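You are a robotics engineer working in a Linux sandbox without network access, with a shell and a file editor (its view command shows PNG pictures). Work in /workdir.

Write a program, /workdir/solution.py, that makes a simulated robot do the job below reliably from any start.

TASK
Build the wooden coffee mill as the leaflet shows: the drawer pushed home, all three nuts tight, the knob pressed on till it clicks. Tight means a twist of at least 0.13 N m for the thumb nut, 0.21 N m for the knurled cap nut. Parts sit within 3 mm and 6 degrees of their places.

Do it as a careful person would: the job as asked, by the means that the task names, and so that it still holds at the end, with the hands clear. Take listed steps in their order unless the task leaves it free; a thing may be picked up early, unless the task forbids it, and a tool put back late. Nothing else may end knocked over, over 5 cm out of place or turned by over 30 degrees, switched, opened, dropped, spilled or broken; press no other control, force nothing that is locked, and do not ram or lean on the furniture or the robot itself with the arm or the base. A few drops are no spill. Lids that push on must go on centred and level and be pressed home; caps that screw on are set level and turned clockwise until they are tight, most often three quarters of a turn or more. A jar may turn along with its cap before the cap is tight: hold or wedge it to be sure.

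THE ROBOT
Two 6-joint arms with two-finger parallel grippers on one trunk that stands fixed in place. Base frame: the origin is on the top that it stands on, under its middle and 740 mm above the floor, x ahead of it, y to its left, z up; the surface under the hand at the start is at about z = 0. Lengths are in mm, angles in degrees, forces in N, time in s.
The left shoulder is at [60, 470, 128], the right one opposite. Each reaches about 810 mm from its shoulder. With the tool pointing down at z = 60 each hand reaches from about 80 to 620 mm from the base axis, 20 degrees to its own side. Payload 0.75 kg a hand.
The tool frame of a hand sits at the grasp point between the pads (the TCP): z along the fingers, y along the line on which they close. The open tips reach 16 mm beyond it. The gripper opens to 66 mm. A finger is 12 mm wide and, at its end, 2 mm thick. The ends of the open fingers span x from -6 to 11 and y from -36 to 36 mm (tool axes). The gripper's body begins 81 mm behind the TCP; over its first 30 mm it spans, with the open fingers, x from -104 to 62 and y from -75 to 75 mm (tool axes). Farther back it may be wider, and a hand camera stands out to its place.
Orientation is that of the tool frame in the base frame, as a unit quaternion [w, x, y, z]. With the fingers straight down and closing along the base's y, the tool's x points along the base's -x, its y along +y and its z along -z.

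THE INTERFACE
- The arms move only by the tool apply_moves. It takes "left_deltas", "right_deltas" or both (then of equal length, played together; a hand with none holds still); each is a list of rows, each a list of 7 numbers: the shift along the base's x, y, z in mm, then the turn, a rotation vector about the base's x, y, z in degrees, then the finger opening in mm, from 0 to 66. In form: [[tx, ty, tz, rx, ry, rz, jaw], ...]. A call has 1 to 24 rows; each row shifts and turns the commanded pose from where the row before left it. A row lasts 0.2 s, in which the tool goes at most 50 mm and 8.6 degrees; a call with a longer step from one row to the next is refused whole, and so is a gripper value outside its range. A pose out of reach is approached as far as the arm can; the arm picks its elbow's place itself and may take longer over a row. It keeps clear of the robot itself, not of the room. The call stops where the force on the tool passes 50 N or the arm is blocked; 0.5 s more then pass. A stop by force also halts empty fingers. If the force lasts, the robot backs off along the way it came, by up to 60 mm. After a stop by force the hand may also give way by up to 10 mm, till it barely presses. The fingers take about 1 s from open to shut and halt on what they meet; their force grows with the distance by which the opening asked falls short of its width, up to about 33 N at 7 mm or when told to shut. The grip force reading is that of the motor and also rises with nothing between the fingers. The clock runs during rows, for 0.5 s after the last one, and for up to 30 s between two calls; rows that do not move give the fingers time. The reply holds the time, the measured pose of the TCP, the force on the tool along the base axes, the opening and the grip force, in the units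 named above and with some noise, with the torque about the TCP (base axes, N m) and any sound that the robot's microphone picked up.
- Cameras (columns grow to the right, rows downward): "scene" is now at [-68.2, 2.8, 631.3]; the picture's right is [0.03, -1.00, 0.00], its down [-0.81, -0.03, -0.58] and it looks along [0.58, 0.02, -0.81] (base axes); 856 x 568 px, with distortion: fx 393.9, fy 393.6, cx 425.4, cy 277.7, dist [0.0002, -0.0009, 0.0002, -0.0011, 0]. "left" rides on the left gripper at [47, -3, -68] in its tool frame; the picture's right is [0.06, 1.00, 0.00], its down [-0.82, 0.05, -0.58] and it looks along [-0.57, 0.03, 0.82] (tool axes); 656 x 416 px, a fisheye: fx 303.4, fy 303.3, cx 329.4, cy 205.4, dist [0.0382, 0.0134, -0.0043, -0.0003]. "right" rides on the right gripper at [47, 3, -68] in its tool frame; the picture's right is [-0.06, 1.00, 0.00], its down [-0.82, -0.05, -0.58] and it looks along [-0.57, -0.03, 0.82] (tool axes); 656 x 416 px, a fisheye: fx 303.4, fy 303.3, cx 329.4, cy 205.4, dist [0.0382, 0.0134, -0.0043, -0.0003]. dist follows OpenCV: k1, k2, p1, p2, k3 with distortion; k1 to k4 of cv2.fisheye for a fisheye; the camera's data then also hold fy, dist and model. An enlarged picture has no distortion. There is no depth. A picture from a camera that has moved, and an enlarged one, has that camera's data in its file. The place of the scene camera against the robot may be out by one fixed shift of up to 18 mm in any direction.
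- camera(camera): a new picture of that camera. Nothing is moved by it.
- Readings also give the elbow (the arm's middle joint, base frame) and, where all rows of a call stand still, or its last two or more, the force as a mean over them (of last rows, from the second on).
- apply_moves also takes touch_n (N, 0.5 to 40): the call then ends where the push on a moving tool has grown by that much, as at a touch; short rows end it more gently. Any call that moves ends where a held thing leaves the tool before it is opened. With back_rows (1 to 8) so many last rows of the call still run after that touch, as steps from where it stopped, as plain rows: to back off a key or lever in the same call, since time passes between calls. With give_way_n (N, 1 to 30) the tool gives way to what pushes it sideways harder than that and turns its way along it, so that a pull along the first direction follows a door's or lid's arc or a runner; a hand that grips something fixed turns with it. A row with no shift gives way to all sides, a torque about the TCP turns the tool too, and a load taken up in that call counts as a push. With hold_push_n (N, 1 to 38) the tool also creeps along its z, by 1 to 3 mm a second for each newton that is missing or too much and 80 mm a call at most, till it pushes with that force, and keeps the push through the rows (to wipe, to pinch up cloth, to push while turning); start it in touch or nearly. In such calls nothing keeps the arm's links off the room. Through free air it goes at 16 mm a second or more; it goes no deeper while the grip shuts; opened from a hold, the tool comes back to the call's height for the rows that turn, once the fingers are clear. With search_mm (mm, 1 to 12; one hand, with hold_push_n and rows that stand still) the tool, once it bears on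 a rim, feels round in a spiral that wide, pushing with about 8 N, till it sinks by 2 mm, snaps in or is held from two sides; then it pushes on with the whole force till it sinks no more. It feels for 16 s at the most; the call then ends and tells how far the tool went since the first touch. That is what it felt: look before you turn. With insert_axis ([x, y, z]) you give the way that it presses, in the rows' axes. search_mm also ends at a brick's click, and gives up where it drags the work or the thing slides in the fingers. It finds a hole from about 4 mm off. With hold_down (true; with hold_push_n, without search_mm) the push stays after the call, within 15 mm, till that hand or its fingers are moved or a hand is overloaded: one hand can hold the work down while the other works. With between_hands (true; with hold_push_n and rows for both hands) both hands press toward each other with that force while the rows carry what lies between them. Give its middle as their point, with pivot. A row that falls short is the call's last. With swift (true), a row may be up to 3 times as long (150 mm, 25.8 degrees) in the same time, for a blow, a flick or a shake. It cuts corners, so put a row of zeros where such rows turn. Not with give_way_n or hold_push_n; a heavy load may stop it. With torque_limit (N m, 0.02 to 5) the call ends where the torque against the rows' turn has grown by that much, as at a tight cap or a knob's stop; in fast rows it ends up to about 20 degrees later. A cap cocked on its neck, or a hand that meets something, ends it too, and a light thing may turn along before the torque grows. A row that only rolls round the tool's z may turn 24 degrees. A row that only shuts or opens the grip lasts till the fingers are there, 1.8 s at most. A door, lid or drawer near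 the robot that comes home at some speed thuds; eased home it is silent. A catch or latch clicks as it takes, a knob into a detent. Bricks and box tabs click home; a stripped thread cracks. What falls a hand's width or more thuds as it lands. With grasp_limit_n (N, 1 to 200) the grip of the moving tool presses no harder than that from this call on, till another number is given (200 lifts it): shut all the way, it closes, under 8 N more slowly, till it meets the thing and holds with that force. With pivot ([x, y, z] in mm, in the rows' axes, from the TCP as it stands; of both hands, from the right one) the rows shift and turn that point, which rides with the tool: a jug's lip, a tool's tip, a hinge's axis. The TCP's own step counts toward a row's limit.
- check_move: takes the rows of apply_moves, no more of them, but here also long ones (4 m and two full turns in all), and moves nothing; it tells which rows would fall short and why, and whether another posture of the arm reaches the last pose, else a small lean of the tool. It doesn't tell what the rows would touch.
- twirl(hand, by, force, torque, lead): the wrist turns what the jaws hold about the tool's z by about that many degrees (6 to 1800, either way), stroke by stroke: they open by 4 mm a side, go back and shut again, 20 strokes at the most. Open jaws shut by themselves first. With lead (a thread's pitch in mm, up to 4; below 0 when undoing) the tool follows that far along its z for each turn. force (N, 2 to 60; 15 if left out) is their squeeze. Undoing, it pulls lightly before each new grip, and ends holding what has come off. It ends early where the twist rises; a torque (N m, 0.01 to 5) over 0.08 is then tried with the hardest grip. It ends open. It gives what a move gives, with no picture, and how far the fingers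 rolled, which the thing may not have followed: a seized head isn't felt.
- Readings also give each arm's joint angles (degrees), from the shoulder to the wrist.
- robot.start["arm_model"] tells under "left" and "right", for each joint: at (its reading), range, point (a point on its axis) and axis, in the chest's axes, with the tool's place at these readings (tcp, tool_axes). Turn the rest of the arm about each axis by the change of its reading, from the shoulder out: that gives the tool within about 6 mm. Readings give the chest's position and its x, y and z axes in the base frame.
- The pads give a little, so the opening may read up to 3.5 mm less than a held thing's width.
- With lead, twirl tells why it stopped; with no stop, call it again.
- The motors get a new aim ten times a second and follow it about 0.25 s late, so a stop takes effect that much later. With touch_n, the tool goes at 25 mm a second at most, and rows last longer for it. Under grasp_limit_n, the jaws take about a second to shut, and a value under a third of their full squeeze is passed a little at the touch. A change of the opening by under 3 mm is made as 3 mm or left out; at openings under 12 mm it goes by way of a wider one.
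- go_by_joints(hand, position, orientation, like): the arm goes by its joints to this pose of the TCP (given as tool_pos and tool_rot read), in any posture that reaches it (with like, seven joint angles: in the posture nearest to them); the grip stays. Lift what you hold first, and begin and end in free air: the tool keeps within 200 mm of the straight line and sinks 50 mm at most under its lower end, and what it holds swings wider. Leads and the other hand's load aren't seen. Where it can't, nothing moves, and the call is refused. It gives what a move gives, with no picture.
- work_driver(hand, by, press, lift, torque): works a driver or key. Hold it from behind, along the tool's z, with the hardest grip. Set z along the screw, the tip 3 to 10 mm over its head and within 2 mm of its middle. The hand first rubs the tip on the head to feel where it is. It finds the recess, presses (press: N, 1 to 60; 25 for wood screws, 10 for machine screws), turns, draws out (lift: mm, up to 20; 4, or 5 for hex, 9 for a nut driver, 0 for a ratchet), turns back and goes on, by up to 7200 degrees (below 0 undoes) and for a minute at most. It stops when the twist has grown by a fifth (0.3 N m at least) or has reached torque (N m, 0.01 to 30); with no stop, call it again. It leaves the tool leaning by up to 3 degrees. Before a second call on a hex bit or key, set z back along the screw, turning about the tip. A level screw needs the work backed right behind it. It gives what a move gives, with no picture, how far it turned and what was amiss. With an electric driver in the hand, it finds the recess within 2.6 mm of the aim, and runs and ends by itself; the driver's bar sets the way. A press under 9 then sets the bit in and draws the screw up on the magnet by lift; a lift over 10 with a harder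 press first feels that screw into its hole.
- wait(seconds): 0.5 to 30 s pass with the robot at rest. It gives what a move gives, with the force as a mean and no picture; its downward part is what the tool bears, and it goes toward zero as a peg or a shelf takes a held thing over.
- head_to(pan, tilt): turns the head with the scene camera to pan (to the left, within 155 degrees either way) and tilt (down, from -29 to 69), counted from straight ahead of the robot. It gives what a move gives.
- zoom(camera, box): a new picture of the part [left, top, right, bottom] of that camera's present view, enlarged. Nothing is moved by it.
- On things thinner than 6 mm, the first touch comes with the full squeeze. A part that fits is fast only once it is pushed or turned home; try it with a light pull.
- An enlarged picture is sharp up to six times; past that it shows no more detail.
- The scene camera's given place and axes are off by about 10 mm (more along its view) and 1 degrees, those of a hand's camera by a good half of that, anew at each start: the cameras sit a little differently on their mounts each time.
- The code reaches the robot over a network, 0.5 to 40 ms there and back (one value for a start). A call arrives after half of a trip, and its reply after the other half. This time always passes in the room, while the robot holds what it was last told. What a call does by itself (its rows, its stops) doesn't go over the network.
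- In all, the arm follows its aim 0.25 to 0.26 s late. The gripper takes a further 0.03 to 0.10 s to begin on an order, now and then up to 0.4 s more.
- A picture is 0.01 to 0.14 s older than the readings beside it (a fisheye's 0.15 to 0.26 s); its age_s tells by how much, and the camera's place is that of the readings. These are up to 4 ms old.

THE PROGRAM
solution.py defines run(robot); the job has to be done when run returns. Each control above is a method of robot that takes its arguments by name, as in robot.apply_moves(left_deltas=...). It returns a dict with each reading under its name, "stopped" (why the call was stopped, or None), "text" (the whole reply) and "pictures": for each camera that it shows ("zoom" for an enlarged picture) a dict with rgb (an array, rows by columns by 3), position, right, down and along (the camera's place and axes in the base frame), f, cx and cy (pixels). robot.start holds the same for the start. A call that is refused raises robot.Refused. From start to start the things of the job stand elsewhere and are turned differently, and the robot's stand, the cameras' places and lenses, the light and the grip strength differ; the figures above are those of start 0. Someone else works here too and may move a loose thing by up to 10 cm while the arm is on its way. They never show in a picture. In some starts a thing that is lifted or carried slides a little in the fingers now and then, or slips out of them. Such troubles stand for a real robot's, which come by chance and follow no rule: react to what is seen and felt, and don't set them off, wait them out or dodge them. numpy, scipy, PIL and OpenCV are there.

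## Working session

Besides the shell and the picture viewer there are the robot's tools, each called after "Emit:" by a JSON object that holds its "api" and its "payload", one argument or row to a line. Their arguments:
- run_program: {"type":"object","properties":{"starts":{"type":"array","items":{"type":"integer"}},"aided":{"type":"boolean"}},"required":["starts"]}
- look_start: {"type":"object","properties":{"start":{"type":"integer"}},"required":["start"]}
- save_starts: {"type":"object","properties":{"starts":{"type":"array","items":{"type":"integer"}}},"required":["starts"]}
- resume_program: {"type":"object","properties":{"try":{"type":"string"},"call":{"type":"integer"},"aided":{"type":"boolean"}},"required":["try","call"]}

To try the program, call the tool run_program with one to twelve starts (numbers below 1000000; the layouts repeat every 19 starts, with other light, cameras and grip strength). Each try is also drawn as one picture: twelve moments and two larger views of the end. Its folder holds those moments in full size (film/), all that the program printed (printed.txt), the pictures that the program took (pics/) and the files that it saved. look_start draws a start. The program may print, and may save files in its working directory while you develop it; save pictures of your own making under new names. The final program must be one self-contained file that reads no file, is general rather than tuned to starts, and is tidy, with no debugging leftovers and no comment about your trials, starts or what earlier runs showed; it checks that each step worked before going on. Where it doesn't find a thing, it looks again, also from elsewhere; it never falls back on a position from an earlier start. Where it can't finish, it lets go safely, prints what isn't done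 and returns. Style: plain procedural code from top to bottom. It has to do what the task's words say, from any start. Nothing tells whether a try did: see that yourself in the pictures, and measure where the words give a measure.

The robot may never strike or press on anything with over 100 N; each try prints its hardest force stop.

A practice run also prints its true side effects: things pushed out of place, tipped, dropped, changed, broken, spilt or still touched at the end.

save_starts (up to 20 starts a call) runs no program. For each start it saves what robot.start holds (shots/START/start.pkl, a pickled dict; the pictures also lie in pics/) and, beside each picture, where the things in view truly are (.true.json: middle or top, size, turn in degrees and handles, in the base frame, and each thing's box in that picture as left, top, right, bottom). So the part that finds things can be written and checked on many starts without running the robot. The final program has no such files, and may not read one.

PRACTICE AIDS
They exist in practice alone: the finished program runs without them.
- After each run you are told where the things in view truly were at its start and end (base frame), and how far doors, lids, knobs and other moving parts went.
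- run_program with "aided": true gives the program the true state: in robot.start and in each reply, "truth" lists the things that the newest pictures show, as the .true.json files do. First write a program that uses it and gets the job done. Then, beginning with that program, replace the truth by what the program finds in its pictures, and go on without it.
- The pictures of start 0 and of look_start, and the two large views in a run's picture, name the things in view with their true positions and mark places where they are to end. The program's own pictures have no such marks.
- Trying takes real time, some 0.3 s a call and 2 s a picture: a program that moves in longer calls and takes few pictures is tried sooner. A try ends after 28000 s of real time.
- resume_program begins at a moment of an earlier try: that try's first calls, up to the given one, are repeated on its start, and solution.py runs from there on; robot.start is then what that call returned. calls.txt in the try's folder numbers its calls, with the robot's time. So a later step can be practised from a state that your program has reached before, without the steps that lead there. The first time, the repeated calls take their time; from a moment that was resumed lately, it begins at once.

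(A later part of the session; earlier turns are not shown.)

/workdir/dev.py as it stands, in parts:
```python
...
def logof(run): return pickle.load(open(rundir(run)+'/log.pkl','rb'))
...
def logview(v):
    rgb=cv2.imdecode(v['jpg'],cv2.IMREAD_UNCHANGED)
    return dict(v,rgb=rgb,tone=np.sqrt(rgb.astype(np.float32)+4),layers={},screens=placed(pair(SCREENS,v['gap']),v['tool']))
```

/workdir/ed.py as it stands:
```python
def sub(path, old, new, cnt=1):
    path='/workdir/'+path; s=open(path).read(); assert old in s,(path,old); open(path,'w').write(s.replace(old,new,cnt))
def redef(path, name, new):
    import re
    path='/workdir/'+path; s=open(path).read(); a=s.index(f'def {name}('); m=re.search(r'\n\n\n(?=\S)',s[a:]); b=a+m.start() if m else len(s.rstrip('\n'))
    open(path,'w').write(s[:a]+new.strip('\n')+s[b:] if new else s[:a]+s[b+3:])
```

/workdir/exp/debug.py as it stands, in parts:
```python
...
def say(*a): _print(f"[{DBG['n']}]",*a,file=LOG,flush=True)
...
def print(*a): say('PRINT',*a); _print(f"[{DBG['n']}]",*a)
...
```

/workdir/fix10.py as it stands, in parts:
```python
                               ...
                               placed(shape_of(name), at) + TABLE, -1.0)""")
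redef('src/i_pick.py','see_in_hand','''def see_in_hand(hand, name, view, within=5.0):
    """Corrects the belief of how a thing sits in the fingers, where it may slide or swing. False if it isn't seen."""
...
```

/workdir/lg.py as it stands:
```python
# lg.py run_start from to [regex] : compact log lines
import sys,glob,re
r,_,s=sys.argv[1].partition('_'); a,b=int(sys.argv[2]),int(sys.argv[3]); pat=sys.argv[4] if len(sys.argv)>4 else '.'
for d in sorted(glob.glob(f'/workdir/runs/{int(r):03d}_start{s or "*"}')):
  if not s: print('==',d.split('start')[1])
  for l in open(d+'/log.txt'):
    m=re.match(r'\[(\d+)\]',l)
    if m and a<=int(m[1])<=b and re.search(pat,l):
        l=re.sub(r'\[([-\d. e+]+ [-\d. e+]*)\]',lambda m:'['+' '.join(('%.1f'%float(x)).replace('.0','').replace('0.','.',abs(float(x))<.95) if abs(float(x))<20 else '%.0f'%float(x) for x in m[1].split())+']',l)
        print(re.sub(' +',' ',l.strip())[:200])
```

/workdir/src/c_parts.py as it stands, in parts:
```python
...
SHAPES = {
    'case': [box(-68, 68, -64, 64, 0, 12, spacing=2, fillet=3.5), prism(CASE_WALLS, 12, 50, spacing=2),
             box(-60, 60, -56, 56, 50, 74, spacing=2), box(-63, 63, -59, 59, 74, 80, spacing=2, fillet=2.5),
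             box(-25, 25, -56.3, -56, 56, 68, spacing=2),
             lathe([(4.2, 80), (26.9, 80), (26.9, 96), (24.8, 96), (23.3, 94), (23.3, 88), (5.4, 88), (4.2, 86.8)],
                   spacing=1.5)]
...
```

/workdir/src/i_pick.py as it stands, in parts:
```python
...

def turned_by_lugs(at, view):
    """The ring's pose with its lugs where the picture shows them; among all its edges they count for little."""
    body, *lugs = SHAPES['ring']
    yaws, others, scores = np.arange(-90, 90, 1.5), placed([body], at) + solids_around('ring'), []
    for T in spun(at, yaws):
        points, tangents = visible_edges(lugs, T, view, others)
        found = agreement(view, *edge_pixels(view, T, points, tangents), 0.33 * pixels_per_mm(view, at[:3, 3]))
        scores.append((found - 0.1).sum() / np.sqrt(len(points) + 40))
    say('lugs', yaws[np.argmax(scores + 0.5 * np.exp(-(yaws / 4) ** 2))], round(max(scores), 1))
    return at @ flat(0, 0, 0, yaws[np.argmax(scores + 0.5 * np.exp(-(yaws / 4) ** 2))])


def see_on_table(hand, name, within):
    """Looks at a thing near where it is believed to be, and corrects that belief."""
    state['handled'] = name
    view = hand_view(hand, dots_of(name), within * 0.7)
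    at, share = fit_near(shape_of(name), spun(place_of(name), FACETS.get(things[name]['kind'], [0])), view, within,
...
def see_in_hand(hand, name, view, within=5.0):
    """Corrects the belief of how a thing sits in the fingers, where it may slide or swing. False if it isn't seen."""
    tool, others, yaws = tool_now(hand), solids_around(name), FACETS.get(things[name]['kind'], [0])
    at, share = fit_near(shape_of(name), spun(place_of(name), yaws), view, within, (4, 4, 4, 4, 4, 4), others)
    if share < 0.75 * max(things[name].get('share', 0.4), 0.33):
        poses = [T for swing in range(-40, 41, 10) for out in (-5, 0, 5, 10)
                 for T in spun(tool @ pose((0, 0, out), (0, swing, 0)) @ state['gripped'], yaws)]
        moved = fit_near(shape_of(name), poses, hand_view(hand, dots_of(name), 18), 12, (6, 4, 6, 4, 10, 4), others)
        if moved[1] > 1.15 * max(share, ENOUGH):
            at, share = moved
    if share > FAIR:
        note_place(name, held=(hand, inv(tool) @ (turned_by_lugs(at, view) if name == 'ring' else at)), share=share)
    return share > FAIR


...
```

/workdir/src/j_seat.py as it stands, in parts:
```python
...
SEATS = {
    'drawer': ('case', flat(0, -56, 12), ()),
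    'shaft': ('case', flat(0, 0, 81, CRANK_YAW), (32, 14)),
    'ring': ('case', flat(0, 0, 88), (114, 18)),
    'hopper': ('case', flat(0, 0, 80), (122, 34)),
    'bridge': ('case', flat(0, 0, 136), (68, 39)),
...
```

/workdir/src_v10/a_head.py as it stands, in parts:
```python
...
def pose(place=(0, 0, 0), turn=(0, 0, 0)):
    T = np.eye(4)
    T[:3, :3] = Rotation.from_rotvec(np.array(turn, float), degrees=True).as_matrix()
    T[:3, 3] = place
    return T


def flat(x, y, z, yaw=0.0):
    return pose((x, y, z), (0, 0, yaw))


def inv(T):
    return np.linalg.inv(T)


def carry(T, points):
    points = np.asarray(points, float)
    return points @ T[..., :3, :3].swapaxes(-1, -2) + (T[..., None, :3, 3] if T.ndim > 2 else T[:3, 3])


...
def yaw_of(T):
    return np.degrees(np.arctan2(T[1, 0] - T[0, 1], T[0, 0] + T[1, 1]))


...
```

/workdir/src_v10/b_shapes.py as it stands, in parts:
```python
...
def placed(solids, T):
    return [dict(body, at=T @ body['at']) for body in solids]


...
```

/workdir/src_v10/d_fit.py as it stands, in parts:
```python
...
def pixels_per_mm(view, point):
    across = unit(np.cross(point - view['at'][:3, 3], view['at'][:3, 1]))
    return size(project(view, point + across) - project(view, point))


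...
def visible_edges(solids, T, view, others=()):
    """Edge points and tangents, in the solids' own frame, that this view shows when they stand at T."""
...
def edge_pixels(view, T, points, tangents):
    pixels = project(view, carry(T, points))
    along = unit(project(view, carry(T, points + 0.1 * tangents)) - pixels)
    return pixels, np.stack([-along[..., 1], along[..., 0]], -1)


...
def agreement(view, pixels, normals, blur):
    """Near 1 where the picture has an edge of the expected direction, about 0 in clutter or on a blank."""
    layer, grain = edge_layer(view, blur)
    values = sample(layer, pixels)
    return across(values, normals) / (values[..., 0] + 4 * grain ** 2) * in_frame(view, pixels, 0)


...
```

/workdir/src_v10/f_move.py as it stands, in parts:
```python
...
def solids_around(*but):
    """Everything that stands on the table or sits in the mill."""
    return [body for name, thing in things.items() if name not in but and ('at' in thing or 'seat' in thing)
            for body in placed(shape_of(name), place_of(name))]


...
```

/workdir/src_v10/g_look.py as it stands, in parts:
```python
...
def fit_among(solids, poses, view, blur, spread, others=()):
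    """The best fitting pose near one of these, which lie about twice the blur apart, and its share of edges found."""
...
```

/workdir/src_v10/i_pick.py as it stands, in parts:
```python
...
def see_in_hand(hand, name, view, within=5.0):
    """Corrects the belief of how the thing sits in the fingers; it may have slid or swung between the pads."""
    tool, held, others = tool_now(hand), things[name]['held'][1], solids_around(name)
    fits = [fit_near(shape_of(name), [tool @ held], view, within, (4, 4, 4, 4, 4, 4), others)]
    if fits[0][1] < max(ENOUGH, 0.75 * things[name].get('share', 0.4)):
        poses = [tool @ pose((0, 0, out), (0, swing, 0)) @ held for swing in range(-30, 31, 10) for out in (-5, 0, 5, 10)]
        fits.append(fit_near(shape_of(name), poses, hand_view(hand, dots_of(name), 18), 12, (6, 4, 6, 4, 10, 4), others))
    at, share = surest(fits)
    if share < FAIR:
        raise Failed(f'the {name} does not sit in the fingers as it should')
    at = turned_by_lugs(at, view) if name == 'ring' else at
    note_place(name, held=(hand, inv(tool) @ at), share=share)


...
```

```bash
cd /workdir && cat > an43.py <<'E'
from dev import *
L=logof(sys.argv[1]); seat=SEATS['drawer'][1]
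for v in L['views']:
    f=[f for f in v['fits'] if f[0]=='mix']
    if not f or v['n']<int(sys.argv[2]): continue
    C=f[0][1]; view=logview(v); oth=placed(SHAPES['case'],C)
    p,_=visible_edges(SHAPES['drawer'],C@seat,view,oth)
    if len(p)<25: print(v['n'],'-',C[:2,3],round(yaw_of(C),1)); continue
    at,sh=fit_among(SHAPES['drawer'],[C@pose(-s*Y)@seat for s in np.arange(-2,9,1.)],view,.6,(.7,3,.7,.3,.3,.3),oth)
    print(v['n'],len(p),'out %.1f share %.2f'%(-carry(inv(C@seat),at[:3,3])[1],sh),C[:2,3],round(yaw_of(C),1))
E
python3 an43.py 35_32 175; python3 lg.py 35_32 0 2000 "CHECK"
```

```text
180 230 out 0.2 share 0.32 [ 306.25 -137.66] -114.4
194 87 out -0.7 share 0.31 [ 307.47 -136.51] -114.3
198 81 out -0.3 share 0.30 [ 307.32 -137.12] -114.2
209 64 out 0.3 share 0.28 [ 307.01 -137.23] -114.3
216 - [ 308.2  -137.36] -114.5
232 57 out -1.5 share 0.29 [ 308.07 -137.05] -114.1
239 40 out 0.0 share 0.32 [ 307.65 -137.  ] -114.3
263 35 out 0.1 share 0.32 [ 308.   -137.03] -114.5
267 42 out 0.0 share 0.33 [ 307.61 -136.96] -114.4
292 34 out 0.1 share 0.31 [ 307.82 -136.53] -114.2
296 42 out 0.1 share 0.30 [ 307.59 -136.85] -114.3
322 35 out 0.1 share 0.34 [ 307.74 -137.11] -114.4
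336 144 out -0.9 share 0.30 [ 307.98 -136.65] -114.2
355 81 out -1.4 share 0.21 [ 307.95 -137.24] -114.3
362 27 out 0.3 share 0.29 [ 307.77 -136.66] -114.1
372 - [ 308.13 -136.14] -114.5
379 51 out 0.2 share 0.42 [ 306.64 -137.01] -114.3
397 73 out 2.0 share 0.13 [ 306.6 -137.6] -115.1
404 41 out 0.1 share 0.03 [ 306.46 -136.79] -114.1
417 - [ 306.33 -136.8 ] -114.2
424 - [ 307.16 -136.57] -113.9
438 76 out -2.3 share 0.33 [ 307.78 -135.55] -114.1
442 52 out -1.4 share 0.30 [ 307.52 -135.82] -114.1
453 42 out -1.1 share 0.34 [ 307.78 -135.72] -114.2
460 69 out -0.5 share 0.41 [ 308.39 -136.84] -114.6
475 - [ 305.41 -136.38] -114.2
479 - [ 305.13 -136.43] -114.3
487 - [ 305.3  -136.57] -114.3
490 231 out -0.2 share 0.37 [ 306.57 -136.93] -114.2
502 70 out -0.5 share 0.17 [ 305.43 -136.95] -114.0
508 70 out -0.3 share 0.18 [ 305.17 -137.91] -114.0
514 72 out -0.4 share 0.20 [ 304.96 -137.74] -114.1
520 71 out -0.5 share 0.19 [ 305.   -137.04] -114.2
526 69 out -1.5 share 0.19 [ 305.  -136.9] -114.2
533 69 out 0.0 share 0.19 [ 304.88 -136.8 ] -114.1
540 85 out -0.3 share 0.18 [ 303.88 -141.1 ] -116.8
555 27 out -0.7 share 0.03 [ 301.53 -138.96] -117.9
558 - [ 301.74 -138.84] -117.7
579 - [ 302.03 -139.67] -118.6
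614 44 out 2.2 share 0.28 [ 302.62 -138.18] -118.1
618 40 out 2.3 share 0.23 [ 303.5  -137.91] -118.3
626 37 out 1.2 share 0.07 [ 303.5  -137.66] -118.3
628 159 out 0.6 share 0.24 [ 302.36 -139.49] -118.2
641 29 out 3.5 share 0.35 [ 303.14 -138.05] -118.2
647 25 out 3.4 share 0.41 [ 302.74 -137.78] -118.3
653 27 out 2.5 share 0.24 [ 302.8 -137.4] -118.2
659 29 out 2.5 share 0.29 [ 302.67 -137.37] -118.2
665 27 out 3.3 share 0.44 [ 303.  -136.6] -118.3
672 28 out 3.4 share 0.24 [ 303.   -136.85] -118.3
684 - [ 303.26 -136.5 ] -118.2
687 37 out 3.2 share 0.13 [ 302.73 -136.14] -118.0
704 107 out 3.6 share 0.30 [ 304.47 -136.99] -118.6
721 94 out 3.5 share 0.28 [ 303.31 -137.6 ] -118.2
735 68 out 3.2 share 0.24 [ 303.45 -136.94] -118.6
742 - [ 303.41 -137.56] -118.8
757 78 out 2.7 share 0.21 [ 303.16 -136.94] -118.4
773 47 out 1.2 share 0.29 [ 302.52 -136.84] -118.7
781 - [ 302.97 -137.58] -118.9
795 - [ 302.7  -136.87] -117.4
799 - [ 302.48 -136.56] -117.6
807 - [ 302.72 -136.84] -117.7
815 - [ 303.49 -136.77] -118.3
829 49 out 1.0 share 0.32 [ 301.11 -135.99] -119.4
833 47 out 0.4 share 0.32 [ 300.65 -135.91] -119.4
842 43 out 1.0 share 0.27 [ 301.08 -136.05] -119.1
848 95 out 3.1 share 0.30 [ 302.54 -137.46] -118.0
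858 94 out 1.8 share 0.24 [ 300.13 -136.38] -118.9
864 94 out 1.1 share 0.22 [ 300.42 -136.19] -118.7
870 94 out 1.4 share 0.21 [ 300.54 -135.78] -118.4
876 94 out 1.1 share 0.21 [ 300.53 -135.1 ] -118.3
883 94 out 1.0 share 0.21 [ 300.95 -134.64] -118.4
890 93 out 0.9 share 0.22 [ 301.24 -134.41] -118.1
897 93 out 0.8 share 0.21 [ 301.15 -134.32] -118.1
905 25 out 0.8 share 0.19 [ 301.8  -135.59] -118.8
908 48 out 1.0 share 0.27 [ 301.2 -136.6] -119.2
927 145 out 1.0 share 0.28 [ 301.25 -137.49] -118.2
930 - [ 301.   -138.16] -118.6
946 162 out 0.2 share 0.26 [ 299.55 -135.75] -120.0
951 155 out 0.5 share 0.25 [ 299.45 -135.93] -120.0
963 150 out 0.8 share 0.23 [ 299.31 -135.67] -120.4
970 144 out 1.1 share 0.28 [ 301.18 -137.17] -118.3
973 - [ 300.81 -137.66] -118.5
983 143 out 1.5 share 0.21 [ 301.71 -138.1 ] -118.3
986 93 out 1.6 share 0.14 [ 301.82 -137.46] -118.4
996 143 out 1.8 share 0.22 [ 301.74 -138.07] -118.4
999 155 out -1.4 share 0.03 [ 302.36 -137.92] -118.2
1019 142 out 2.6 share 0.26 [ 302.96 -139.02] -118.5
1022 - [ 302.1  -138.99] -118.8
1032 142 out 2.5 share 0.27 [ 302.47 -138.42] -118.4
1035 90 out 2.5 share 0.26 [ 303.   -137.95] -118.8
1046 142 out 2.5 share 0.30 [ 302.81 -138.04] -118.4
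1049 - [ 303.24 -137.31] -118.4
[81] CHECKPOINT surveyed resume at 79 133.4
[180] CHECKPOINT drawer resume at 178 287.6
[216] CHECKPOINT shaft resume at 214 336.2
[244] CHECKPOINT perched resume at 244 376.5
[273] CHECKPOINT perched resume at 273 405.3
[303] CHECKPOINT perched resume at 303 435.1
[323] CHECKPOINT failed resume at 323 453.5
[379] CHECKPOINT ring resume at 377 535.7
[424] CHECKPOINT hopper resume at 422 605.0
[460] CHECKPOINT bridge resume at 458 650.5
[579] CHECKPOINT thumb nut 1 resume at 577 842.4
[704] CHECKPOINT thumb nut 2 resume at 702 1049.6
[742] CHECKPOINT collar resume at 740 1105.6
[781] CHECKPOINT wheel resume at 779 1159.4
[815] CHECKPOINT crank resume at 813 1203.8
[930] CHECKPOINT cap nut resume at 928 1394.4
[1049] CHECKPOINT knob resume at 1047 1569.7
[1050] CHECKPOINT resume at 1050 1573.0
```

```bash
cd /workdir && python3 lg.py 35_22 76 110 | cut -c1-150; echo; python3 lg.py 35_31 240 262 | cut -c1-150; echo; python3 lg.py 35_27 216 240 | cut -c1-150
```

```text
[76] move right 8 cmd [183 -86 -49] got [178 -86 -48] at [251 -169 75] F [1.9 2.5 4.1] gap 25.8
[77] fit crank share 0.53 moved [-.9 .6 -.1 .1 .1 .2] 1.2s
[78] move right 4 cmd [-.8 11.8 -36] got [-1.2 11.4 -34] at [249 -157 41] F [.5 1.3 4.7] gap 25.8
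[79] fit crank share 0.50 moved [0 -0 .3 -.1 -.1 0] 0.8s
[80] move right 5 cmd [1.3 2.5 -11.8] got [.5 2.8 -11.1] at [250 -154 30] F [.2 0 5.4] gap 25.8
[81] move right 5 cmd [1.3 1.1 -7.7] got [.8 1.2 -8.7] at [251 -153 21] F [-.3 -.1 4] gap 25.8
[82] move right 3 cmd [.5 1.1 -1.9] got [-.5 1.7 -1.5] at [250 -151 19.5] F [-.9 -.2 5.2] gap 25.8
[83] move right 3 cmd [0 0 0] got [1.2 -.6 -.2] at [251 -152 19.4] F [-.5 -2.4 4.6] gap 11.2 {'grasp_limit_n': 200}
[84] STOPPED apply_moves stopped in row 5 (right hand): the held thing left the tool; the commanded pose is now the measured one
[84] TEXT stopped in row 5 (right hand): the held thing left the tool; the commanded pose is now the measured one
[86] PRINT Trying again, as the crank slipped from the fingers.
[86] CHECKPOINT failed resume at 86 157.9
[87] fit crank share 0.08 moved [-1.8 -2.6 -5.3 -.8 .2 -.1] 0.2s
[88] fit crank share 0.14 moved [-5.5 -28 -4.2 -63 13.7 1.8] 2.1s
[89] move right 14 cmd [68 -325 185] got [69 -321 181] at [321 -471 228] F [2.8 .7 -4.7] gap 0.0
[90] move left 14 cmd [-87 -382 -8.9] got [-89 -381 -11.6] at [230 89 220] F [-4.4 8.6 -4.2] gap 66.0
[91] fit mix share 0.35 moved [0 -1 -.4 .2 .1 -.1] 2.6s
[91] fit mix share 0.35 moved [0 -1 -.4 .2 .1 -.1] 5.6s
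[92] move left 14 cmd [86 383 6.5] got [91 382 9.3] at [321 471 229] F [7.1 .6 3.4] gap 66.0
[95] fit crank share 0.52 moved [36 -33 -.5 -.1 .1 78] 5.9s
[95] FIT_AT scene crank [248 -142] 0.52 [244 -176 -.5] 0
[95] aside crank 1.2691237680958274 ['right']
[96] move right 13 cmd [-78 302 -161] got [-75 300 -151] at [246 -171 78] F [.8 .5 5.9] gap 25.8
[97] fit crank share 0.01 moved [-15.2 11.4 .1 0 -0 1.8] 2.2s
[97] PRINT Trying again, as the crank is not where it was.
[97] CHECKPOINT failed resume at 96 185.7
[98] move right 13 cmd [78 -302 161] got [74 -300 151] at [319 -471 229] F [1.6 .3 -5.1] gap 25.8
[99] move left 14 cmd [-86 -384 -6.9] got [-90 -380 -10] at [231 90 219] F [-4.9 8.2 -2.8] gap 66.0
[100] fit mix share 0.34 moved [.1 1 -.8 .3 -0 -0] 3.7s
[100] fit mix share 0.34 moved [.1 1 -.8 .3 -0 -0] 7.6s
[101] move left 14 cmd [86 384 6.9] got [91 381 11.5] at [322 471 231] F [7.9 -.6 3.6] gap 66.0
[102] move right 11 cmd [-95 285 -94] got [-90 281 -88] at [229 -190 141] F [-3.5 -6.2 -1.9] gap 25.8
[103] move right 3 cmd [0 0 0] got [-0 -0 -.2] at [229 -190 141] F [-3.6 -6.6 -1.6] gap 66.0
[104] fit crank share 0.00 moved [-11.5 10 0 -0 0 -2.1] 0.6s
[105] move right 11 cmd [93 -285 89] got [91 -282 89] at [320 -472 229] F [7.3 .8 4.2] gap 66.0
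[108] fit crank share 0.49 moved [43 -35 -.2 -0 .1 92] 5.9s
[108] FIT_AT scene crank [195 -110] 0.49 [198 -145 -.2] 0
[108] aside crank 1.490970772227668 ['right']
[109] move right 15 cmd [-126 351 -155] got [-124 352 -152] at [197 -120 78] F [.5 1.7 3.9] gap 25.8
[110] fit crank share 0.50 moved [-.8 .7 -.9 -.1 .2 .1] 0.8s

[240] fit hopper share 0.63 moved [-.1 -.2 -.6 -0 .1 .6] 0.6s
[241] move left 5 cmd [-5.3 .9 -11] got [-4.4 2.5 -10.2] at [302 311 69] F [1.7 -.1 3.8] gap 17.5
[242] move left 5 cmd [-5.5 1.8 -10.6] got [-6 1.7 -11.2] at [296 313 58] F [2.1 -1.6 4] gap 17.5
[243] move left 4 cmd [-1 1.5 -2] got [-2.4 1 -4.4] at [294 314 54] F [4.3 -2.8 3] gap 17.5
[244] move left 3 cmd [0 0 0] got [0 -.1 0] at [294 314 54] F [1.8 -.8 1.7] gap 3.2 {'grasp_limit_n': 200}
[245] move left 5 cmd [4 -2.3 36] got [2.2 -1.2 28] at [296 313 82] F [.5 .2 -7.4] gap 3.2
[246] fit hopper share 0.66 moved [.7 -.7 0 -.3 .1 0] 0.3s
[247] STOPPED apply_moves stopped in row 4 (left hand): the held thing left the tool; the commanded pose is now the measured one
[247] TEXT stopped in row 4 (left hand): the held thing left the tool; the commanded pose is now the measured one
[249] PRINT Trying again, as the hopper slipped from the fingers.
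[249] CHECKPOINT failed resume at 249 398.0
[250] fit hopper share 0.03 moved [-.1 -.3 -.4 .8 -.6 .1] 0.4s
[251] fit hopper share 0.05 moved [-40 10.7 -20 13.5 29 -1.1] 0.9s
[252] move left 11 cmd [-153 -180 46] got [-151 -180 42] at [176 113 225] F [3.5 -8 3.5] gap 0.0
[253] move left 3 cmd [0 0 0] got [0 0 .2] at [176 113 225] F [3.3 -8.3 4.3] gap 65.5
[254] fit mix share 0.35 moved [2.3 -2.2 -1.9 .1 -.3 .1] 5.6s
[254] fit mix share 0.35 moved [2.2 -2.1 -1.9 .2 -.3 .1] 6.1s
[255] move left 14 cmd [142 358 -3] got [146 357 7.2] at [322 471 233] F [8 -1.5 2.5] gap 65.5
[258] fit hopper share 0.44 moved [7.3 4.4 1.6 -0 -0 -2.5] 0.3s
[258] FIT_AT scene hopper [310 312] 0.44 [317 317 1.6] 0
[258] ===== hopper 3.1165462392531413 left pitch 30.0
[259] move left 11 cmd [0 -102 -127] got [-.9 -102 -128] at [321 368 105] F [2.1 .9 2.6] gap 16.9
[260] fit hopper share 0.56 moved [.2 .5 -0 -.3 .3 .1] 0.5s
[261] move left 4 cmd [-11.2 -8.7 -27] got [-12.3 -6.7 -27] at [309 362 78] F [1 1.7 3.5] gap 16.9
[262] fit hopper share 0.57 moved [.3 .2 -.1 0 -.1 .3] 0.4s

[217] move left 30 cmd [-368 -97 20] got [-360 -97 20] at [-141 71 142] F [-1.1 -.1 4] gap 26.0
[218] fit shaft share 0.21 moved [-.7 -.6 -.4 -.1 -.2 -.8] 0.4s
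[219] move left 3 cmd [12.1 -.6 -8.5] got [12.2 -.6 -22] at [-129 70 120] F [-10.1 -13.4 -.6] gap 26.0
[220] fit shaft share 0.21 moved [.1 .1 -.1 .1 0 -.1] 0.7s
[221] move left 5 cmd [5.6 .8 -10.8] got [5.6 .8 -10.5] at [-123 71 109] F [-9.5 -12.6 -.9] gap 26.0
[222] move left 5 cmd [5.9 .7 -12.4] got [6.1 .6 -7] at [-117 72 102] F [-5.3 -6.5 1.3] gap 26.0
[223] move left 5 cmd [3.9 .7 -14.5] got [5.4 .8 -9.1] at [-112 73 93] F [-3.4 -3.3 2.1] gap 26.0
[224] move left 4 cmd [.5 -.2 -7.3] got [-.1 .1 -5.4] at [-112 73 88] F [-.8 -1 4.1] gap 26.0
[225] move left 3 cmd [0 0 0] got [.1 -.2 -1.1] at [-112 72 87] F [2.3 3.4 2] gap 11.2 {'grasp_limit_n': 200}
[226] move left 5 cmd [-1.4 -2.4 43] got [-.6 -1 25] at [-113 72 112] F [-1.1 -3.4 -7.4] gap 11.2
[227] fit shaft share 0.37 moved [-.4 -.4 -.6 -.3 .1 -.8] 0.4s
[227] PRINT Trying again, as the left arm finds no way.
[227] CHECKPOINT failed resume at 226 417.9
[228] move left 4 cmd [.8 .9 23] got [.3 0 22] at [-112 72 134] F [-.8 -2.8 -8.9] gap 11.2
[230] move left 25 cmd [20 165 -47] got [17.9 161 -24] at [-94 233 110] F [-.1 -.4 1.2] gap 11.2
[231] move left 5 cmd [-.1 1 -12] got [.7 1 -12.2] at [-94 234 98] F [-.3 -1.4 2.6] gap 11.2
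[232] move left 5 cmd [-.8 0 -9.5] got [-.9 -0 -9.4] at [-94 234 88] F [-.6 -1.4 2.5] gap 11.2
[233] move left 4 cmd [1 -.5 -3] got [-.2 .1 -1] at [-95 234 87] F [-.1 -2.2 5.8] gap 11.2
[234] move left 4 cmd [.4 -0 -3] got [.4 -.2 -.1] at [-94 234 87] F [-2.6 -4.5 13.8] gap 11.2
[237] move left 3 cmd [0 0 0] got [-.2 -.3 .2] at [-94 234 87] F [.6 2.4 -1.4] gap 21.1
[238] move left 7 cmd [-10.6 -19.9 36] got [-11 -19.8 37] at [-105 214 124] F [3.4 7.6 -1.3] gap 21.1
[239] move left 8 cmd [-12.9 -22 47] got [-12.8 -22 46] at [-118 191 170] F [4.6 7.8 -2.3] gap 21.1
[240] move left 13 cmd [214 37 56] got [207 37 53] at [89 229 224] F [.4 -5.4 4.9] gap 21.1
```

```bash
cd /workdir && python3 lg.py 35_25 124 150 | cut -c1-150; echo; python3 lg.py 35_28 208 250 | cut -c1-150
```

```text
[124] move left 3 cmd [0 0 0] got [0 -.1 -.1] at [268 163 222] F [5.8 -9.1 3.4] gap 65.5
[125] fit mix share 0.38 moved [1.4 -.5 -.3 .2 0 -4.6] 4.0s
[125] fit mix share 0.38 moved [1.4 -.5 -.3 .2 0 -4.6] 8.1s
[125] slid [1.2 -.5 -.3 .2 0 -7.2] pitch 15.0
[125] ===== drawer 5.191519845668111 right pitch 8.000000000000114
[126] move left 11 cmd [49 314 3] got [52 306 6.6] at [320 469 229] F [8.2 -.8 3.4] gap 65.5
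[127] move right 10 cmd [-176 140 -147] got [-172 131 -143] at [148 -339 86] F [4.2 6.3 2] gap 66.1
[128] fit drawer share 0.39 moved [1.6 .6 2.5 -.2 -.6 .3] 1.0s
[129] move right 3 cmd [2.9 2.4 -24] got [2.7 3.2 -22] at [150 -336 64] F [1.1 .7 5.1] gap 66.1
[130] fit drawer share 0.39 moved [-.1 .5 -.3 .1 0 -0] 0.9s
[131] move right 5 cmd [2.5 .3 -11.8] got [2.1 1.3 -12.3] at [153 -334 51] F [-.3 1.2 5.3] gap 66.1
[132] TEXT right hand out of reach, approached as far as the arm can: row 2 (row 2: the arm would meet the robot's body; short by 3.0 mm and 0.0 degre
[134] move right 5 cmd [1.3 .2 -12] got [-.1 -.4 -1.6] at [153 -335 50] F [-2.5 -2.4 -2.6] gap 66.1
[135] PRINT Trying again, as the fingers do not get round the drawer.
[135] CHECKPOINT failed resume at 135 239.2
[136] move right 8 cmd [-7.1 -1.5 56] got [-6.5 -2.9 52] at [146 -338 102] F [1.3 .6 -8.2] gap 66.1
[137] move right 10 cmd [180 -143 128] got [174 -132 127] at [320 -470 229] F [-6.2 1.6 -6] gap 66.1
[138] move left 11 cmd [-48 -318 -4.4] got [-52 -308 -6.5] at [268 161 222] F [-4.1 8 -2.9] gap 65.5
[139] fit mix share 0.38 moved [.4 .2 -.4 .3 -.1 .1] 3.9s
[139] fit mix share 0.39 moved [.4 .2 -.4 .3 -.1 .1] 5.9s
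[140] move left 12 cmd [45 319 4.5] got [51 308 6.8] at [319 470 229] F [7.5 -.8 3] gap 65.5
[141] move right 11 cmd [-218 157 -102] got [-208 152 -95] at [112 -318 134] F [2.7 7.3 0] gap 66.1
[142] fit drawer share 0.43 moved [.1 -.5 -.5 .6 .2 -0] 0.9s
[142] relay drawer 8.82804591288269 2.1931482028403115 ['right'] [177 -273 0] 8.537736462515939e-07
[143] move right 6 cmd [67 -7.8 -51] got [62 -8.1 -49] at [174 -326 85] F [.8 .8 4.5] gap 66.1
[144] fit drawer share 0.45 moved [-.3 .1 .3 -.5 -.1 .1] 0.4s
[145] move right 3 cmd [-7.3 -1.6 -24] got [-6.5 -1.8 -23] at [168 -328 62] F [.8 -.1 4.6] gap 66.1
[146] fit drawer share 0.38 moved [.2 -0 -.2 -.3 -.1 .1] 0.4s
[147] move right 5 cmd [-2.8 -1.3 -11.6] got [-3.1 -1.3 -12.2] at [165 -329 50] F [2.6 .5 4.6] gap 66.1
[148] move right 5 cmd [-3 -1 -11.6] got [-2.4 -.8 -11.3] at [162 -330 39] F [.7 -.6 5.1] gap 66.1
[149] move right 5 cmd [-2.3 -1.5 -8.2] got [-2.5 -1.2 -7.9] at [160 -331 31] F [1.1 1.2 5.9] gap 66.1
[150] move right 4 cmd [.1 -.9 -2.9] got [-1.5 -1.2 -3.4] at [158 -332 27] F [1.6 3.1 3.5] gap 66.1

[208] move right 19 cmd [58 -4.8 -14.8] got [62 -1 2.2] at [335 -47 91] F [1.4 1.5 5.1] gap 0.0
[209] move right 5 cmd [-2.8 .8 -12] got [-1.8 -0 -11.9] at [333 -47 79] F [.7 1.2 3.4] gap 0.0
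[210] move right 5 cmd [1.5 -.9 -12] got [-.4 -.2 -12.5] at [332 -47 66] F [-2 .3 2.6] gap 0.0
[211] move right 5 cmd [1 -.1 -11] got [.6 -.1 -12.1] at [333 -47 54] F [.9 1 3.8] gap 0.0
[212] move right 4 cmd [.4 1.6 -1.6] got [2 -.4 -2.3] at [335 -48 52] F [-1.9 -3.1 2.1] gap 0.0
[213] move right 5 cmd [-8.5 1.8 8.1] got [-7.7 1.1 -3] at [327 -47 49] F [4.2 6.8 -2.5] gap 0.0
[214] move right 5 cmd [-7 .9 5.1] got [-7.9 1.3 3.8] at [319 -45 53] F [9.4 14.6 -.8] gap 0.0
[215] move right 5 cmd [-8 .6 -2.4] got [-3.8 -1.4 -1.1] at [316 -47 51] F [10.4 13.5 -1.2] gap 0.0
[216] move right 5 cmd [-8.5 2.8 -1.2] got [-10.4 4.3 .1] at [305 -42 52] F [7.9 13.2 -.8] gap 0.0
[217] move right 5 cmd [-7.4 -1.1 -1.4] got [-9.3 -1.4 -2.5] at [296 -44 49] F [4.8 10.4 -2.4] gap 0.0
[218] move right 5 cmd [-8.6 2.1 1.2] got [-8 1.9 .2] at [288 -42 49] F [6.3 10.6 -3.2] gap 0.0
[219] move right 5 cmd [-6.7 .4 .9] got [-6.5 0 1.8] at [281 -42 51] F [8.1 15.1 -2] gap 0.0
[220] move right 4 cmd [-2.6 .7 -.7] got [-1.3 .9 .2] at [280 -41 51] F [8.2 13.1 -.7] gap 0.0
[221] move right 3 cmd [-2.3 0 -.9] got [-3.1 .4 -.9] at [277 -41 50] F [7.3 14.1 -1.4] gap 0.0
[222] move right 4 cmd [20 -1.4 -8.9] got [14.9 -.4 -1] at [292 -41 49] F [-6.8 -11.6 -.4] gap 0.0
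[223] move right 8 cmd [-.4 -.7 67] got [-.2 -.2 53] at [292 -41 103] F [0 1.2 -6.5] gap 0.0
[224] move right 13 cmd [7.8 -59 15.9] got [14 -57 25] at [306 -98 128] F [11.3 8.9 0] gap 0.0
[225] move right 3 cmd [0 0 0] got [-.2 -.5 .5] at [305 -99 128] F [12 7.5 -1.1] gap 66.0
[227] fit mix share 0.22 moved [-10.3 -2.2 -7 .1 .1 -.5] 1.0s
[227] SEAT drawer 0.31 [1.3 -7.8 -.4 .1 .1 1]
[227] PRINT Trying again, as the drawer is not home.
[227] CHECKPOINT failed resume at 225 386.3
[228] move right 12 cmd [-144 -9.9 100] got [-146 -9.7 103] at [159 -109 232] F [2.7 9.6 4.7] gap 66.0
[229] fit mix share 0.23 moved [2.5 -.1 -2.5 -.3 -.5 -.3] 2.7s
[229] fit mix share 0.23 moved [2.5 -.1 -2.5 -.3 -.5 -.3] 4.8s
[230] move right 11 cmd [137 6.6 -119] got [139 6 -112] at [298 -103 119] F [2.2 .2 4.8] gap 66.0
[232] fit mix share 0.19 moved [-2 .5 1.6 0 .2 .2] 0.6s
[232] fit mix share 0.20 moved [-2.1 .4 -.3 -.1 0 .3] 1.8s
[232] SEAT drawer 0.32 [1.3 -7.6 -.4 .2 .2 1]
[232] push 4.457784814826279e-09 right 0.0
[233] move right 12 cmd [-3.3 59 -30] got [-7 57 -35] at [291 -46 84] F [-6.6 -11.2 -1.9] gap 0.0
[234] move right 5 cmd [-.9 -5.5 -16.6] got [.3 -2.7 -11.6] at [291 -48 72] F [1.4 1.6 4] gap 0.0
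[235] move right 5 cmd [-1.4 1.2 -12] got [-.2 .6 -12] at [291 -48 60] F [2.3 2.7 4.2] gap 0.0
[236] move right 5 cmd [.4 -.3 -11.7] got [.6 .1 -11.7] at [292 -48 49] F [1.4 1.2 4.7] gap 0.0
[237] move right 4 cmd [-1.3 .1 -3.5] got [-.7 -.6 -3.7] at [291 -48 45] F [1.1 1.4 3.6] gap 0.0
[238] move right 5 cmd [-7.6 2.3 3.8] got [-8.2 1.7 -2.1] at [283 -46 43] F [3.8 7.8 1] gap 0.0
[239] move right 5 cmd [-7.4 1.9 8.7] got [-6.3 0 1.6] at [276 -46 45] F [7.2 12.8 -2.2] gap 0.0
[240] move right 5 cmd [-5.5 1.2 -1] got [-5.5 .7 .3] at [271 -46 45] F [7.5 11.1 -1.1] gap 0.0
[241] move right 3 cmd [-2.5 .7 -2.5] got [0 -0 0] at [271 -46 45] F [7.2 10.1 1.4] gap 0.0
[242] move right 3 cmd [-2.2 1.2 -4.6] got [0 0 0] at [271 -46 45] F [-1.5 -6.7 1.4] gap 0.0
[243] move right 4 cmd [-3.3 1 -4.6] got [-0 0 -.1] at [271 -46 45] F [-1.4 -11.5 3.6] gap 0.0
[244] move right 5 cmd [-5.6 -.3 -1.2] got [-.4 -.2 -.5] at [270 -46 44] F [7.3 1.6 9.6] gap 0.0
[245] move right 5 cmd [-6.8 2.7 6.5] got [-.4 -.5 0] at [270 -46 44] F [11 4.8 1.7] gap 0.0
[247] move right 4 cmd [18.8 -2.1 -4.2] got [17.9 -1.2 .5] at [288 -48 45] F [-6.4 -11.6 -.4] gap 0.0
[248] move right 8 cmd [-.7 -.6 67] got [-.7 -1.2 53] at [287 -49 98] F [2 4.6 -4.7] gap 0.0
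[249] move right 12 cmd [4.4 -57 14.7] got [9.7 -53 23] at [297 -102 121] F [10.6 7.5 -1.4] gap 0.0
[250] move right 3 cmd [0 0 0] got [-.1 .2 .2] at [297 -102 121] F [6.4 6.5 -2.6] gap 65.6
```

```bash
cd /workdir && cp -r src src_v11 && cat > fix11.py <<'E'
from ed import *
redef('src/i_pick.py','turned_by_lugs','''def turned_by_lugs(at, view):
    """The ring's pose with its lugs where the picture shows them; among all its edges they count for little."""
    body, *lugs = SHAPES['ring']
    others, scale = placed([body], at) + solids_around('ring'), pixels_per_mm(view, at[:3, 3])
    shifts = 0.3 * scale * np.stack(np.meshgrid([-1, 0, 1], [-1, 0, 1]), -1).reshape(-1, 1, 2)

    def score(yaw):
        T = at @ flat(0, 0, 0, yaw)
        pixels, normals = edge_pixels(view, T, *visible_edges(lugs, T, view, others))
        found = (agreement(view, pixels + shifts, normals, 0.2 * scale) - 0.3).sum(1).max()
        believed = (0.5 if len(pixels) > 25 else 1.5) * np.exp(-(yaw / 4) ** 2)
        return found / np.sqrt(len(pixels) + 40) + believed

    say('lugs', *max(((yaw, round(score(yaw), 1)) for yaw in np.arange(-90, 90, 1.5)), key=lambda p: p[1]))
    return at @ flat(0, 0, 0, max(np.arange(-90, 90, 1.5), key=score))
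''')
sub('src/i_pick.py',"inv(tool) @ (turned_by_lugs(at, view) if name == 'ring' else at))","inv(tool) @ at)")
E
python3 fix11.py; sed -n 1,22p src/h_zfind.py; sed -n '/^def likely_spots/,$p' src/h_zfind.py
```

```text
# ---------------------------------------------------------------- finding things on the table
# A tint is a colour against the table's, in logarithms: how bright, how much redder than green, greener than blue.

BARE, IRON, STEEL = (-0.1, 0, 0), (-1.45, 0.04, 0.04), (-0.35, 0, 0.02)
TINTS = {'case': IRON, 'drawer': (-0.9, 0.37, 0.43), 'hopper': (-1.2, -0.5, 0.3), 'bridge': IRON, 'crank': IRON,
         'wheel': (-1.2, 1.1, 0.4), 'collar': (-0.8, -0.35, -0.45), 'thumb nut': (-0.7, 0.2, 0.95),
         'knob': (-0.95, 0.3, 0.25), 'ring': STEEL, 'shaft': STEEL, 'block': (-0.2, 0.07, 0.28), 'cap nut': STEEL}
RESTS = {'case': [0], 'drawer': [0, 90, 180, 270], 'hopper': [0, 75, 180], 'bridge': [0], 'crank': [0, 90, 270],
         'knob': [83, 0, 180], 'ring': [0, 90, 180], 'shaft': [0, 96], 'cap nut': [0, 90, 180], 'thumb nut': [0, 90],
         'collar': [0, 90], 'wheel': [0, 90], 'block': [0, 90]}  # the tilts at which things can lie
PLATES = [box(-185, 185, y - 120, y + 120, 0, 3, spacing=30) for y in (-470, 470)]  # dark, under the arms
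PANS = (0, 70, -70, 140, -140)
CELL = 2.5
GRID = np.stack(np.meshgrid(np.arange(-500, 800, CELL), np.arange(-700, 700, CELL), 0.0), -1)[:, :, 0]

# How dark the leaflet is, from 0 to 9, in squares of 15 mm: twenty rows from its top down.
INK = """
0445445443345554246330000000 1222233221231122221222100021 2000342001530002220023300052 0010000100000100011200014300
0286200443000310034421048800 0799501554002551145543048720 0688403853002431255455354551 1012011111120111333334432221
3000221001530004420015410021 0032000100000000000000001200 0043000241010420003810004200 0355200454023210030300015410
0343100443025453145421024310 1011111010113223122343112100 4000333001600000400111113000 0000000000000046200003889300
0021000170000078500003979300 0021010050000399800003979400 1134321220000398600002787300 2343123111111113111111121111
def likely_spots(view, kind):
    """Places where the view shows a patch of this kind's tint and size, with edges all round and table beyond."""
    charted, dots = chart(view), all_dots(SHAPES[kind])
    if charted is None:
        return []
    free, tints, slopes, top = charted
    height, width = dots[:, 2].max() / 2, np.ptp(dots, axis=0)[:2].max() / 3 / CELL
    xx, yy, xy = (soft(on_grid(view, (slopes[i] * slopes[j]).sum(-1) * free, height), width)
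                  for i, j in ((0, 0), (1, 1), (0, 1)))
    table, seen = (soft(on_grid(view, image * free, height), 2 * width + 6) for image in (likeness(tints, BARE), 1))
    score = soft(on_grid(view, likeness(tints, TINTS[kind]) * free, height), width) * (table / (seen + 0.05)) ** 2
    score *= np.sqrt(np.abs(xx + yy - 0.9 * np.hypot(xx - yy, 2 * xy))) * (0.15 + 0.85 * top)
    score *= from_shoulders(GRID).min(0) < 740
    peaks = (score == ndimage.maximum_filter(score, int(2 * width) + 9)) & (score > max(0.004, 0.2 * score.max()))
    return sorted(zip(score[peaks], GRID[peaks]), key=lambda peak: -peak[0])[:5]


def on_spot(kind, poses, spot):
    """The poses shifted so that a thing of this kind touches the table, with its middle over the spot."""
    poses = np.array(poses)
    dots = carry(poses, all_dots(SHAPES[kind]))
    poses[:, :2, 3] += spot[:2] - (dots.min(1) + dots.max(1))[:, :2] / 2
    poses[:, 2, 3] -= dots[..., 2].min(1)
    return poses


def rests(kind, spot, tilt):
    """The poses in which a thing of this kind rests on the spot at this tilt."""
    T = pose(turn=tilt * (X if kind == 'crank' else -Y))
    length = size(np.ptp(carry(T, all_dots(SHAPES[kind])), axis=0)[:2])
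    yaws = FACETS.get(kind, [0])
    if tilt % 180 or kind in PERIOD:
        yaws = np.arange(0, 360 if tilt % 180 else PERIOD[kind], np.clip(800 / length, 5, 20))
    return on_spot(kind, [flat(0, 0, 0, yaw) @ T for yaw in yaws], spot)


def come_to_rest(name, at):
    """How a thing lies after it has been let go in this pose."""
    kind, tilt = things[name]['kind'], tilt_of(at)
    fall = min((rest - tilt for rest in RESTS[kind]), key=abs)
    dots = carry(at, all_dots(SHAPES[kind]))
    return on_spot(kind, [pose(turn=fall * unit(np.cross(Z, at[:3, 2]))) @ at], (dots.min(0) + dots.max(0)) / 2)[0]


def fit_at(view, kind, spot, spread=ON_TABLE):
    """Enlarges the view on a spot and fits a thing of this kind there. Returns how sure that is, and the pose."""
    dots, free = all_dots(SHAPES[kind]), free_pixels(view).astype(np.float32)
    length = np.ptp(dots, axis=0).max()
    within, fits = 8 + 0.3 * length, []
    ways = [rests(kind, spot, tilt) for tilt in RESTS[kind]]
    close = zoom_in(view, carry(np.concatenate(ways), dots[::10]).reshape(-1, 3), within + 5)
    for poses in ways:
        at, share = fit_near(SHAPES[kind], poses, close, within, spread, solids_around() + ROBOT)
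        pixels = project(view, carry(at, dots))
        fits.append((share * (0.7 if fits else 1) * min(1.0, (sample(free, pixels) * in_frame(view, pixels)).mean() / 0.7), at))
        if fits[-1][0] > SURE:
            break
    return max(fits, key=lambda fit: fit[0])


def fit_leaflet(view):
    """The upright pose at which the leaflet's ink matches the picture best, and how well, up to 1."""
    sheet = np.stack(np.meshgrid(np.arange(-202.5, 203, 15), np.arange(284.5, -1, -15), 0.0), -1).reshape(-1, 3)
    ink = np.array([float(digit) for digit in INK if digit.isdigit()])
    sheet, dark = carry(SHAPES['leaflet'][0]['at'], sheet), -soft(view['tone'].mean(2), 3)

    def match(places, step):
        poses = np.tile(np.eye(4), (len(places), 1, 1))
        poses[:, :3, :3], poses[:, :2, 3] = euler('Z', [places[:, 2]]), places[:, :2]
        pixels = project(view, carry(poses, sheet[::step]))
        seen, values = in_frame(view, pixels), sample(dark, pixels)
        values = (values - (values * seen).sum(1, keepdims=True) / (seen.sum(1, keepdims=True) + 1e-9)) * seen
        return unit(values) @ unit(ink[::step] - ink[::step].mean())

    spots = GRID[::5, ::5].reshape(-1, 3)
    spots = spots[in_frame(view, project(view, spots)) & (np.linalg.norm(spots, axis=1) < 850)]
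    places = [np.c_[spots[:, :2], bearing(spots.T) - 90 + turn] for turn in range(-45, 46, 6)]
    scores = np.concatenate([match(some, 5) for some in places])
    steps = np.stack(np.meshgrid(*[np.arange(-2, 3)] * 3), -1).reshape(-1, 3) * [3, 3, 1.5]
    places = (np.vstack(places)[np.argsort(-scores)[:30], None] + steps).reshape(-1, 3)
    scores = match(places, 1)
    x, y, yaw = places[scores.argmax()]
    return flat(x, y, 0, yaw), scores.max()


def head_view(pan):
    for hand in HANDS:
        park(hand)
    ask('head_to', pan=pan, tilt=64)
    view = as_view(ask('camera', camera='scene')['pictures']['scene'])
    return dict(view, camera='scene', at=view['at'] @ state['head'])


def correct_head(view, seen, true):
    """Takes the head's camera to sit so that what it saw at one pose is at the other."""
    state['head'] = state['head'] @ inv(view['at']) @ true @ inv(seen) @ view['at']
    view['at'] = true @ inv(seen) @ view['at']


def find_case():
    for pan in PANS:
        view = head_view(pan)
        for _, spot in likely_spots(view, 'case'):
            share, at = fit_at(view, 'case', spot, (30, 30, 30, 3, 3, 20))
            if share > ENOUGH:
                note_place('case', at=flat(*at[:2, 3], 0, yaw_of(at)))
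                correct_head(view, at, place_of('case'))
                return view
    raise Failed('the case is nowhere to be seen')


def find_leaflet():
    best = 0.5
    for pan in PANS:
        at, match = fit_leaflet(head_view(pan))
        if match > best:
            best = match
            note_place('leaflet', at=at)
        if best > 0.75:
            return


def vantage_views(near):
    """One view of the table after another: from the head, and from the hands, beginning near this point."""
    yield head_view(0)
    yield from map(hand_view, lookouts(near, 260, 2))
    yield from map(head_view, PANS[1:])
    spots = table_spots(-60)
    while len(spots):
        near = spots[np.linalg.norm(spots - near, axis=1).argmin()]
        spots = spots[np.linalg.norm(spots - near, axis=1) > 220]
        yield from map(hand_view, lookouts(near, 260, 1))


def look_closer(name, point):
    if min(distance(body, carry(inv(body['at']), point)) for body in solids_around() + ROBOT) < 3:
        return
    for hand in lookouts(point, 200, 2, (15, 0, 30)):
        share, at = fit_at(hand_view(hand), things[name]['kind'], point)
        if share > FAIR:
            note_place(name, at=at)
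        if not FAIR / 2 < share <= FAIR:
            return


def search(names, near):
    """Finds these things on the table. What a view leaves in doubt, a hand goes to look at."""
    for number, view in enumerate(vantage_views(near)):
        doubts = []
        for name in missing(names):
            kind, guesses = things[name]['kind'], []
            for score, spot in likely_spots(view, kind):
                share, at = fit_at(view, kind, spot)
                if share > SURE and (number == 0 or view['camera'] in HANDS):
                    note_place(name, at=at)
                    break
                if share > 0.05:
                    guesses.append((score * share, share, name, carry(at, all_dots(SHAPES[kind]).mean(0))))
            doubts += sorted(guesses, key=lambda guess: -guess[0])[:2]
        for _, _, name, point in sorted(doubts, key=lambda doubt: -doubt[1]):
            if missing([name]):
                look_closer(name, point)
        if not missing(names) or number > 1 and not missing(SEATS):
            return
    raise Failed(f'the {missing(names)[0]} is nowhere to be seen')


def survey():
    """Finds everything on the table, and calibrates the cameras and the arms on the way."""
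    names = sorted([*SEATS, 'block'], key=lambda name: list(TINTS).index(name.rstrip(' 12')))
    things.update({name: dict(kind=name.rstrip(' 12')) for name in ['case', 'leaflet', *names]})
    for hand in HANDS:
        calibrate_mount(hand, state['robot'].start['pictures'][hand])
    for hand in HANDS:
        relax(hand)
    learn_table()
    view = find_case()
    find_leaflet()
    first = place_of('case')
    calibrate_arms()
    case = place_of('case')
    correct_head(view, min(spun(first, (0, 180)), key=lambda at: abs(gap(at, case)[5])), case)
    find_leaflet()
    learn_table()
    search(names, case[:3, 3] + 120 * unit(case[:3, 3]))
    learn_table()
```

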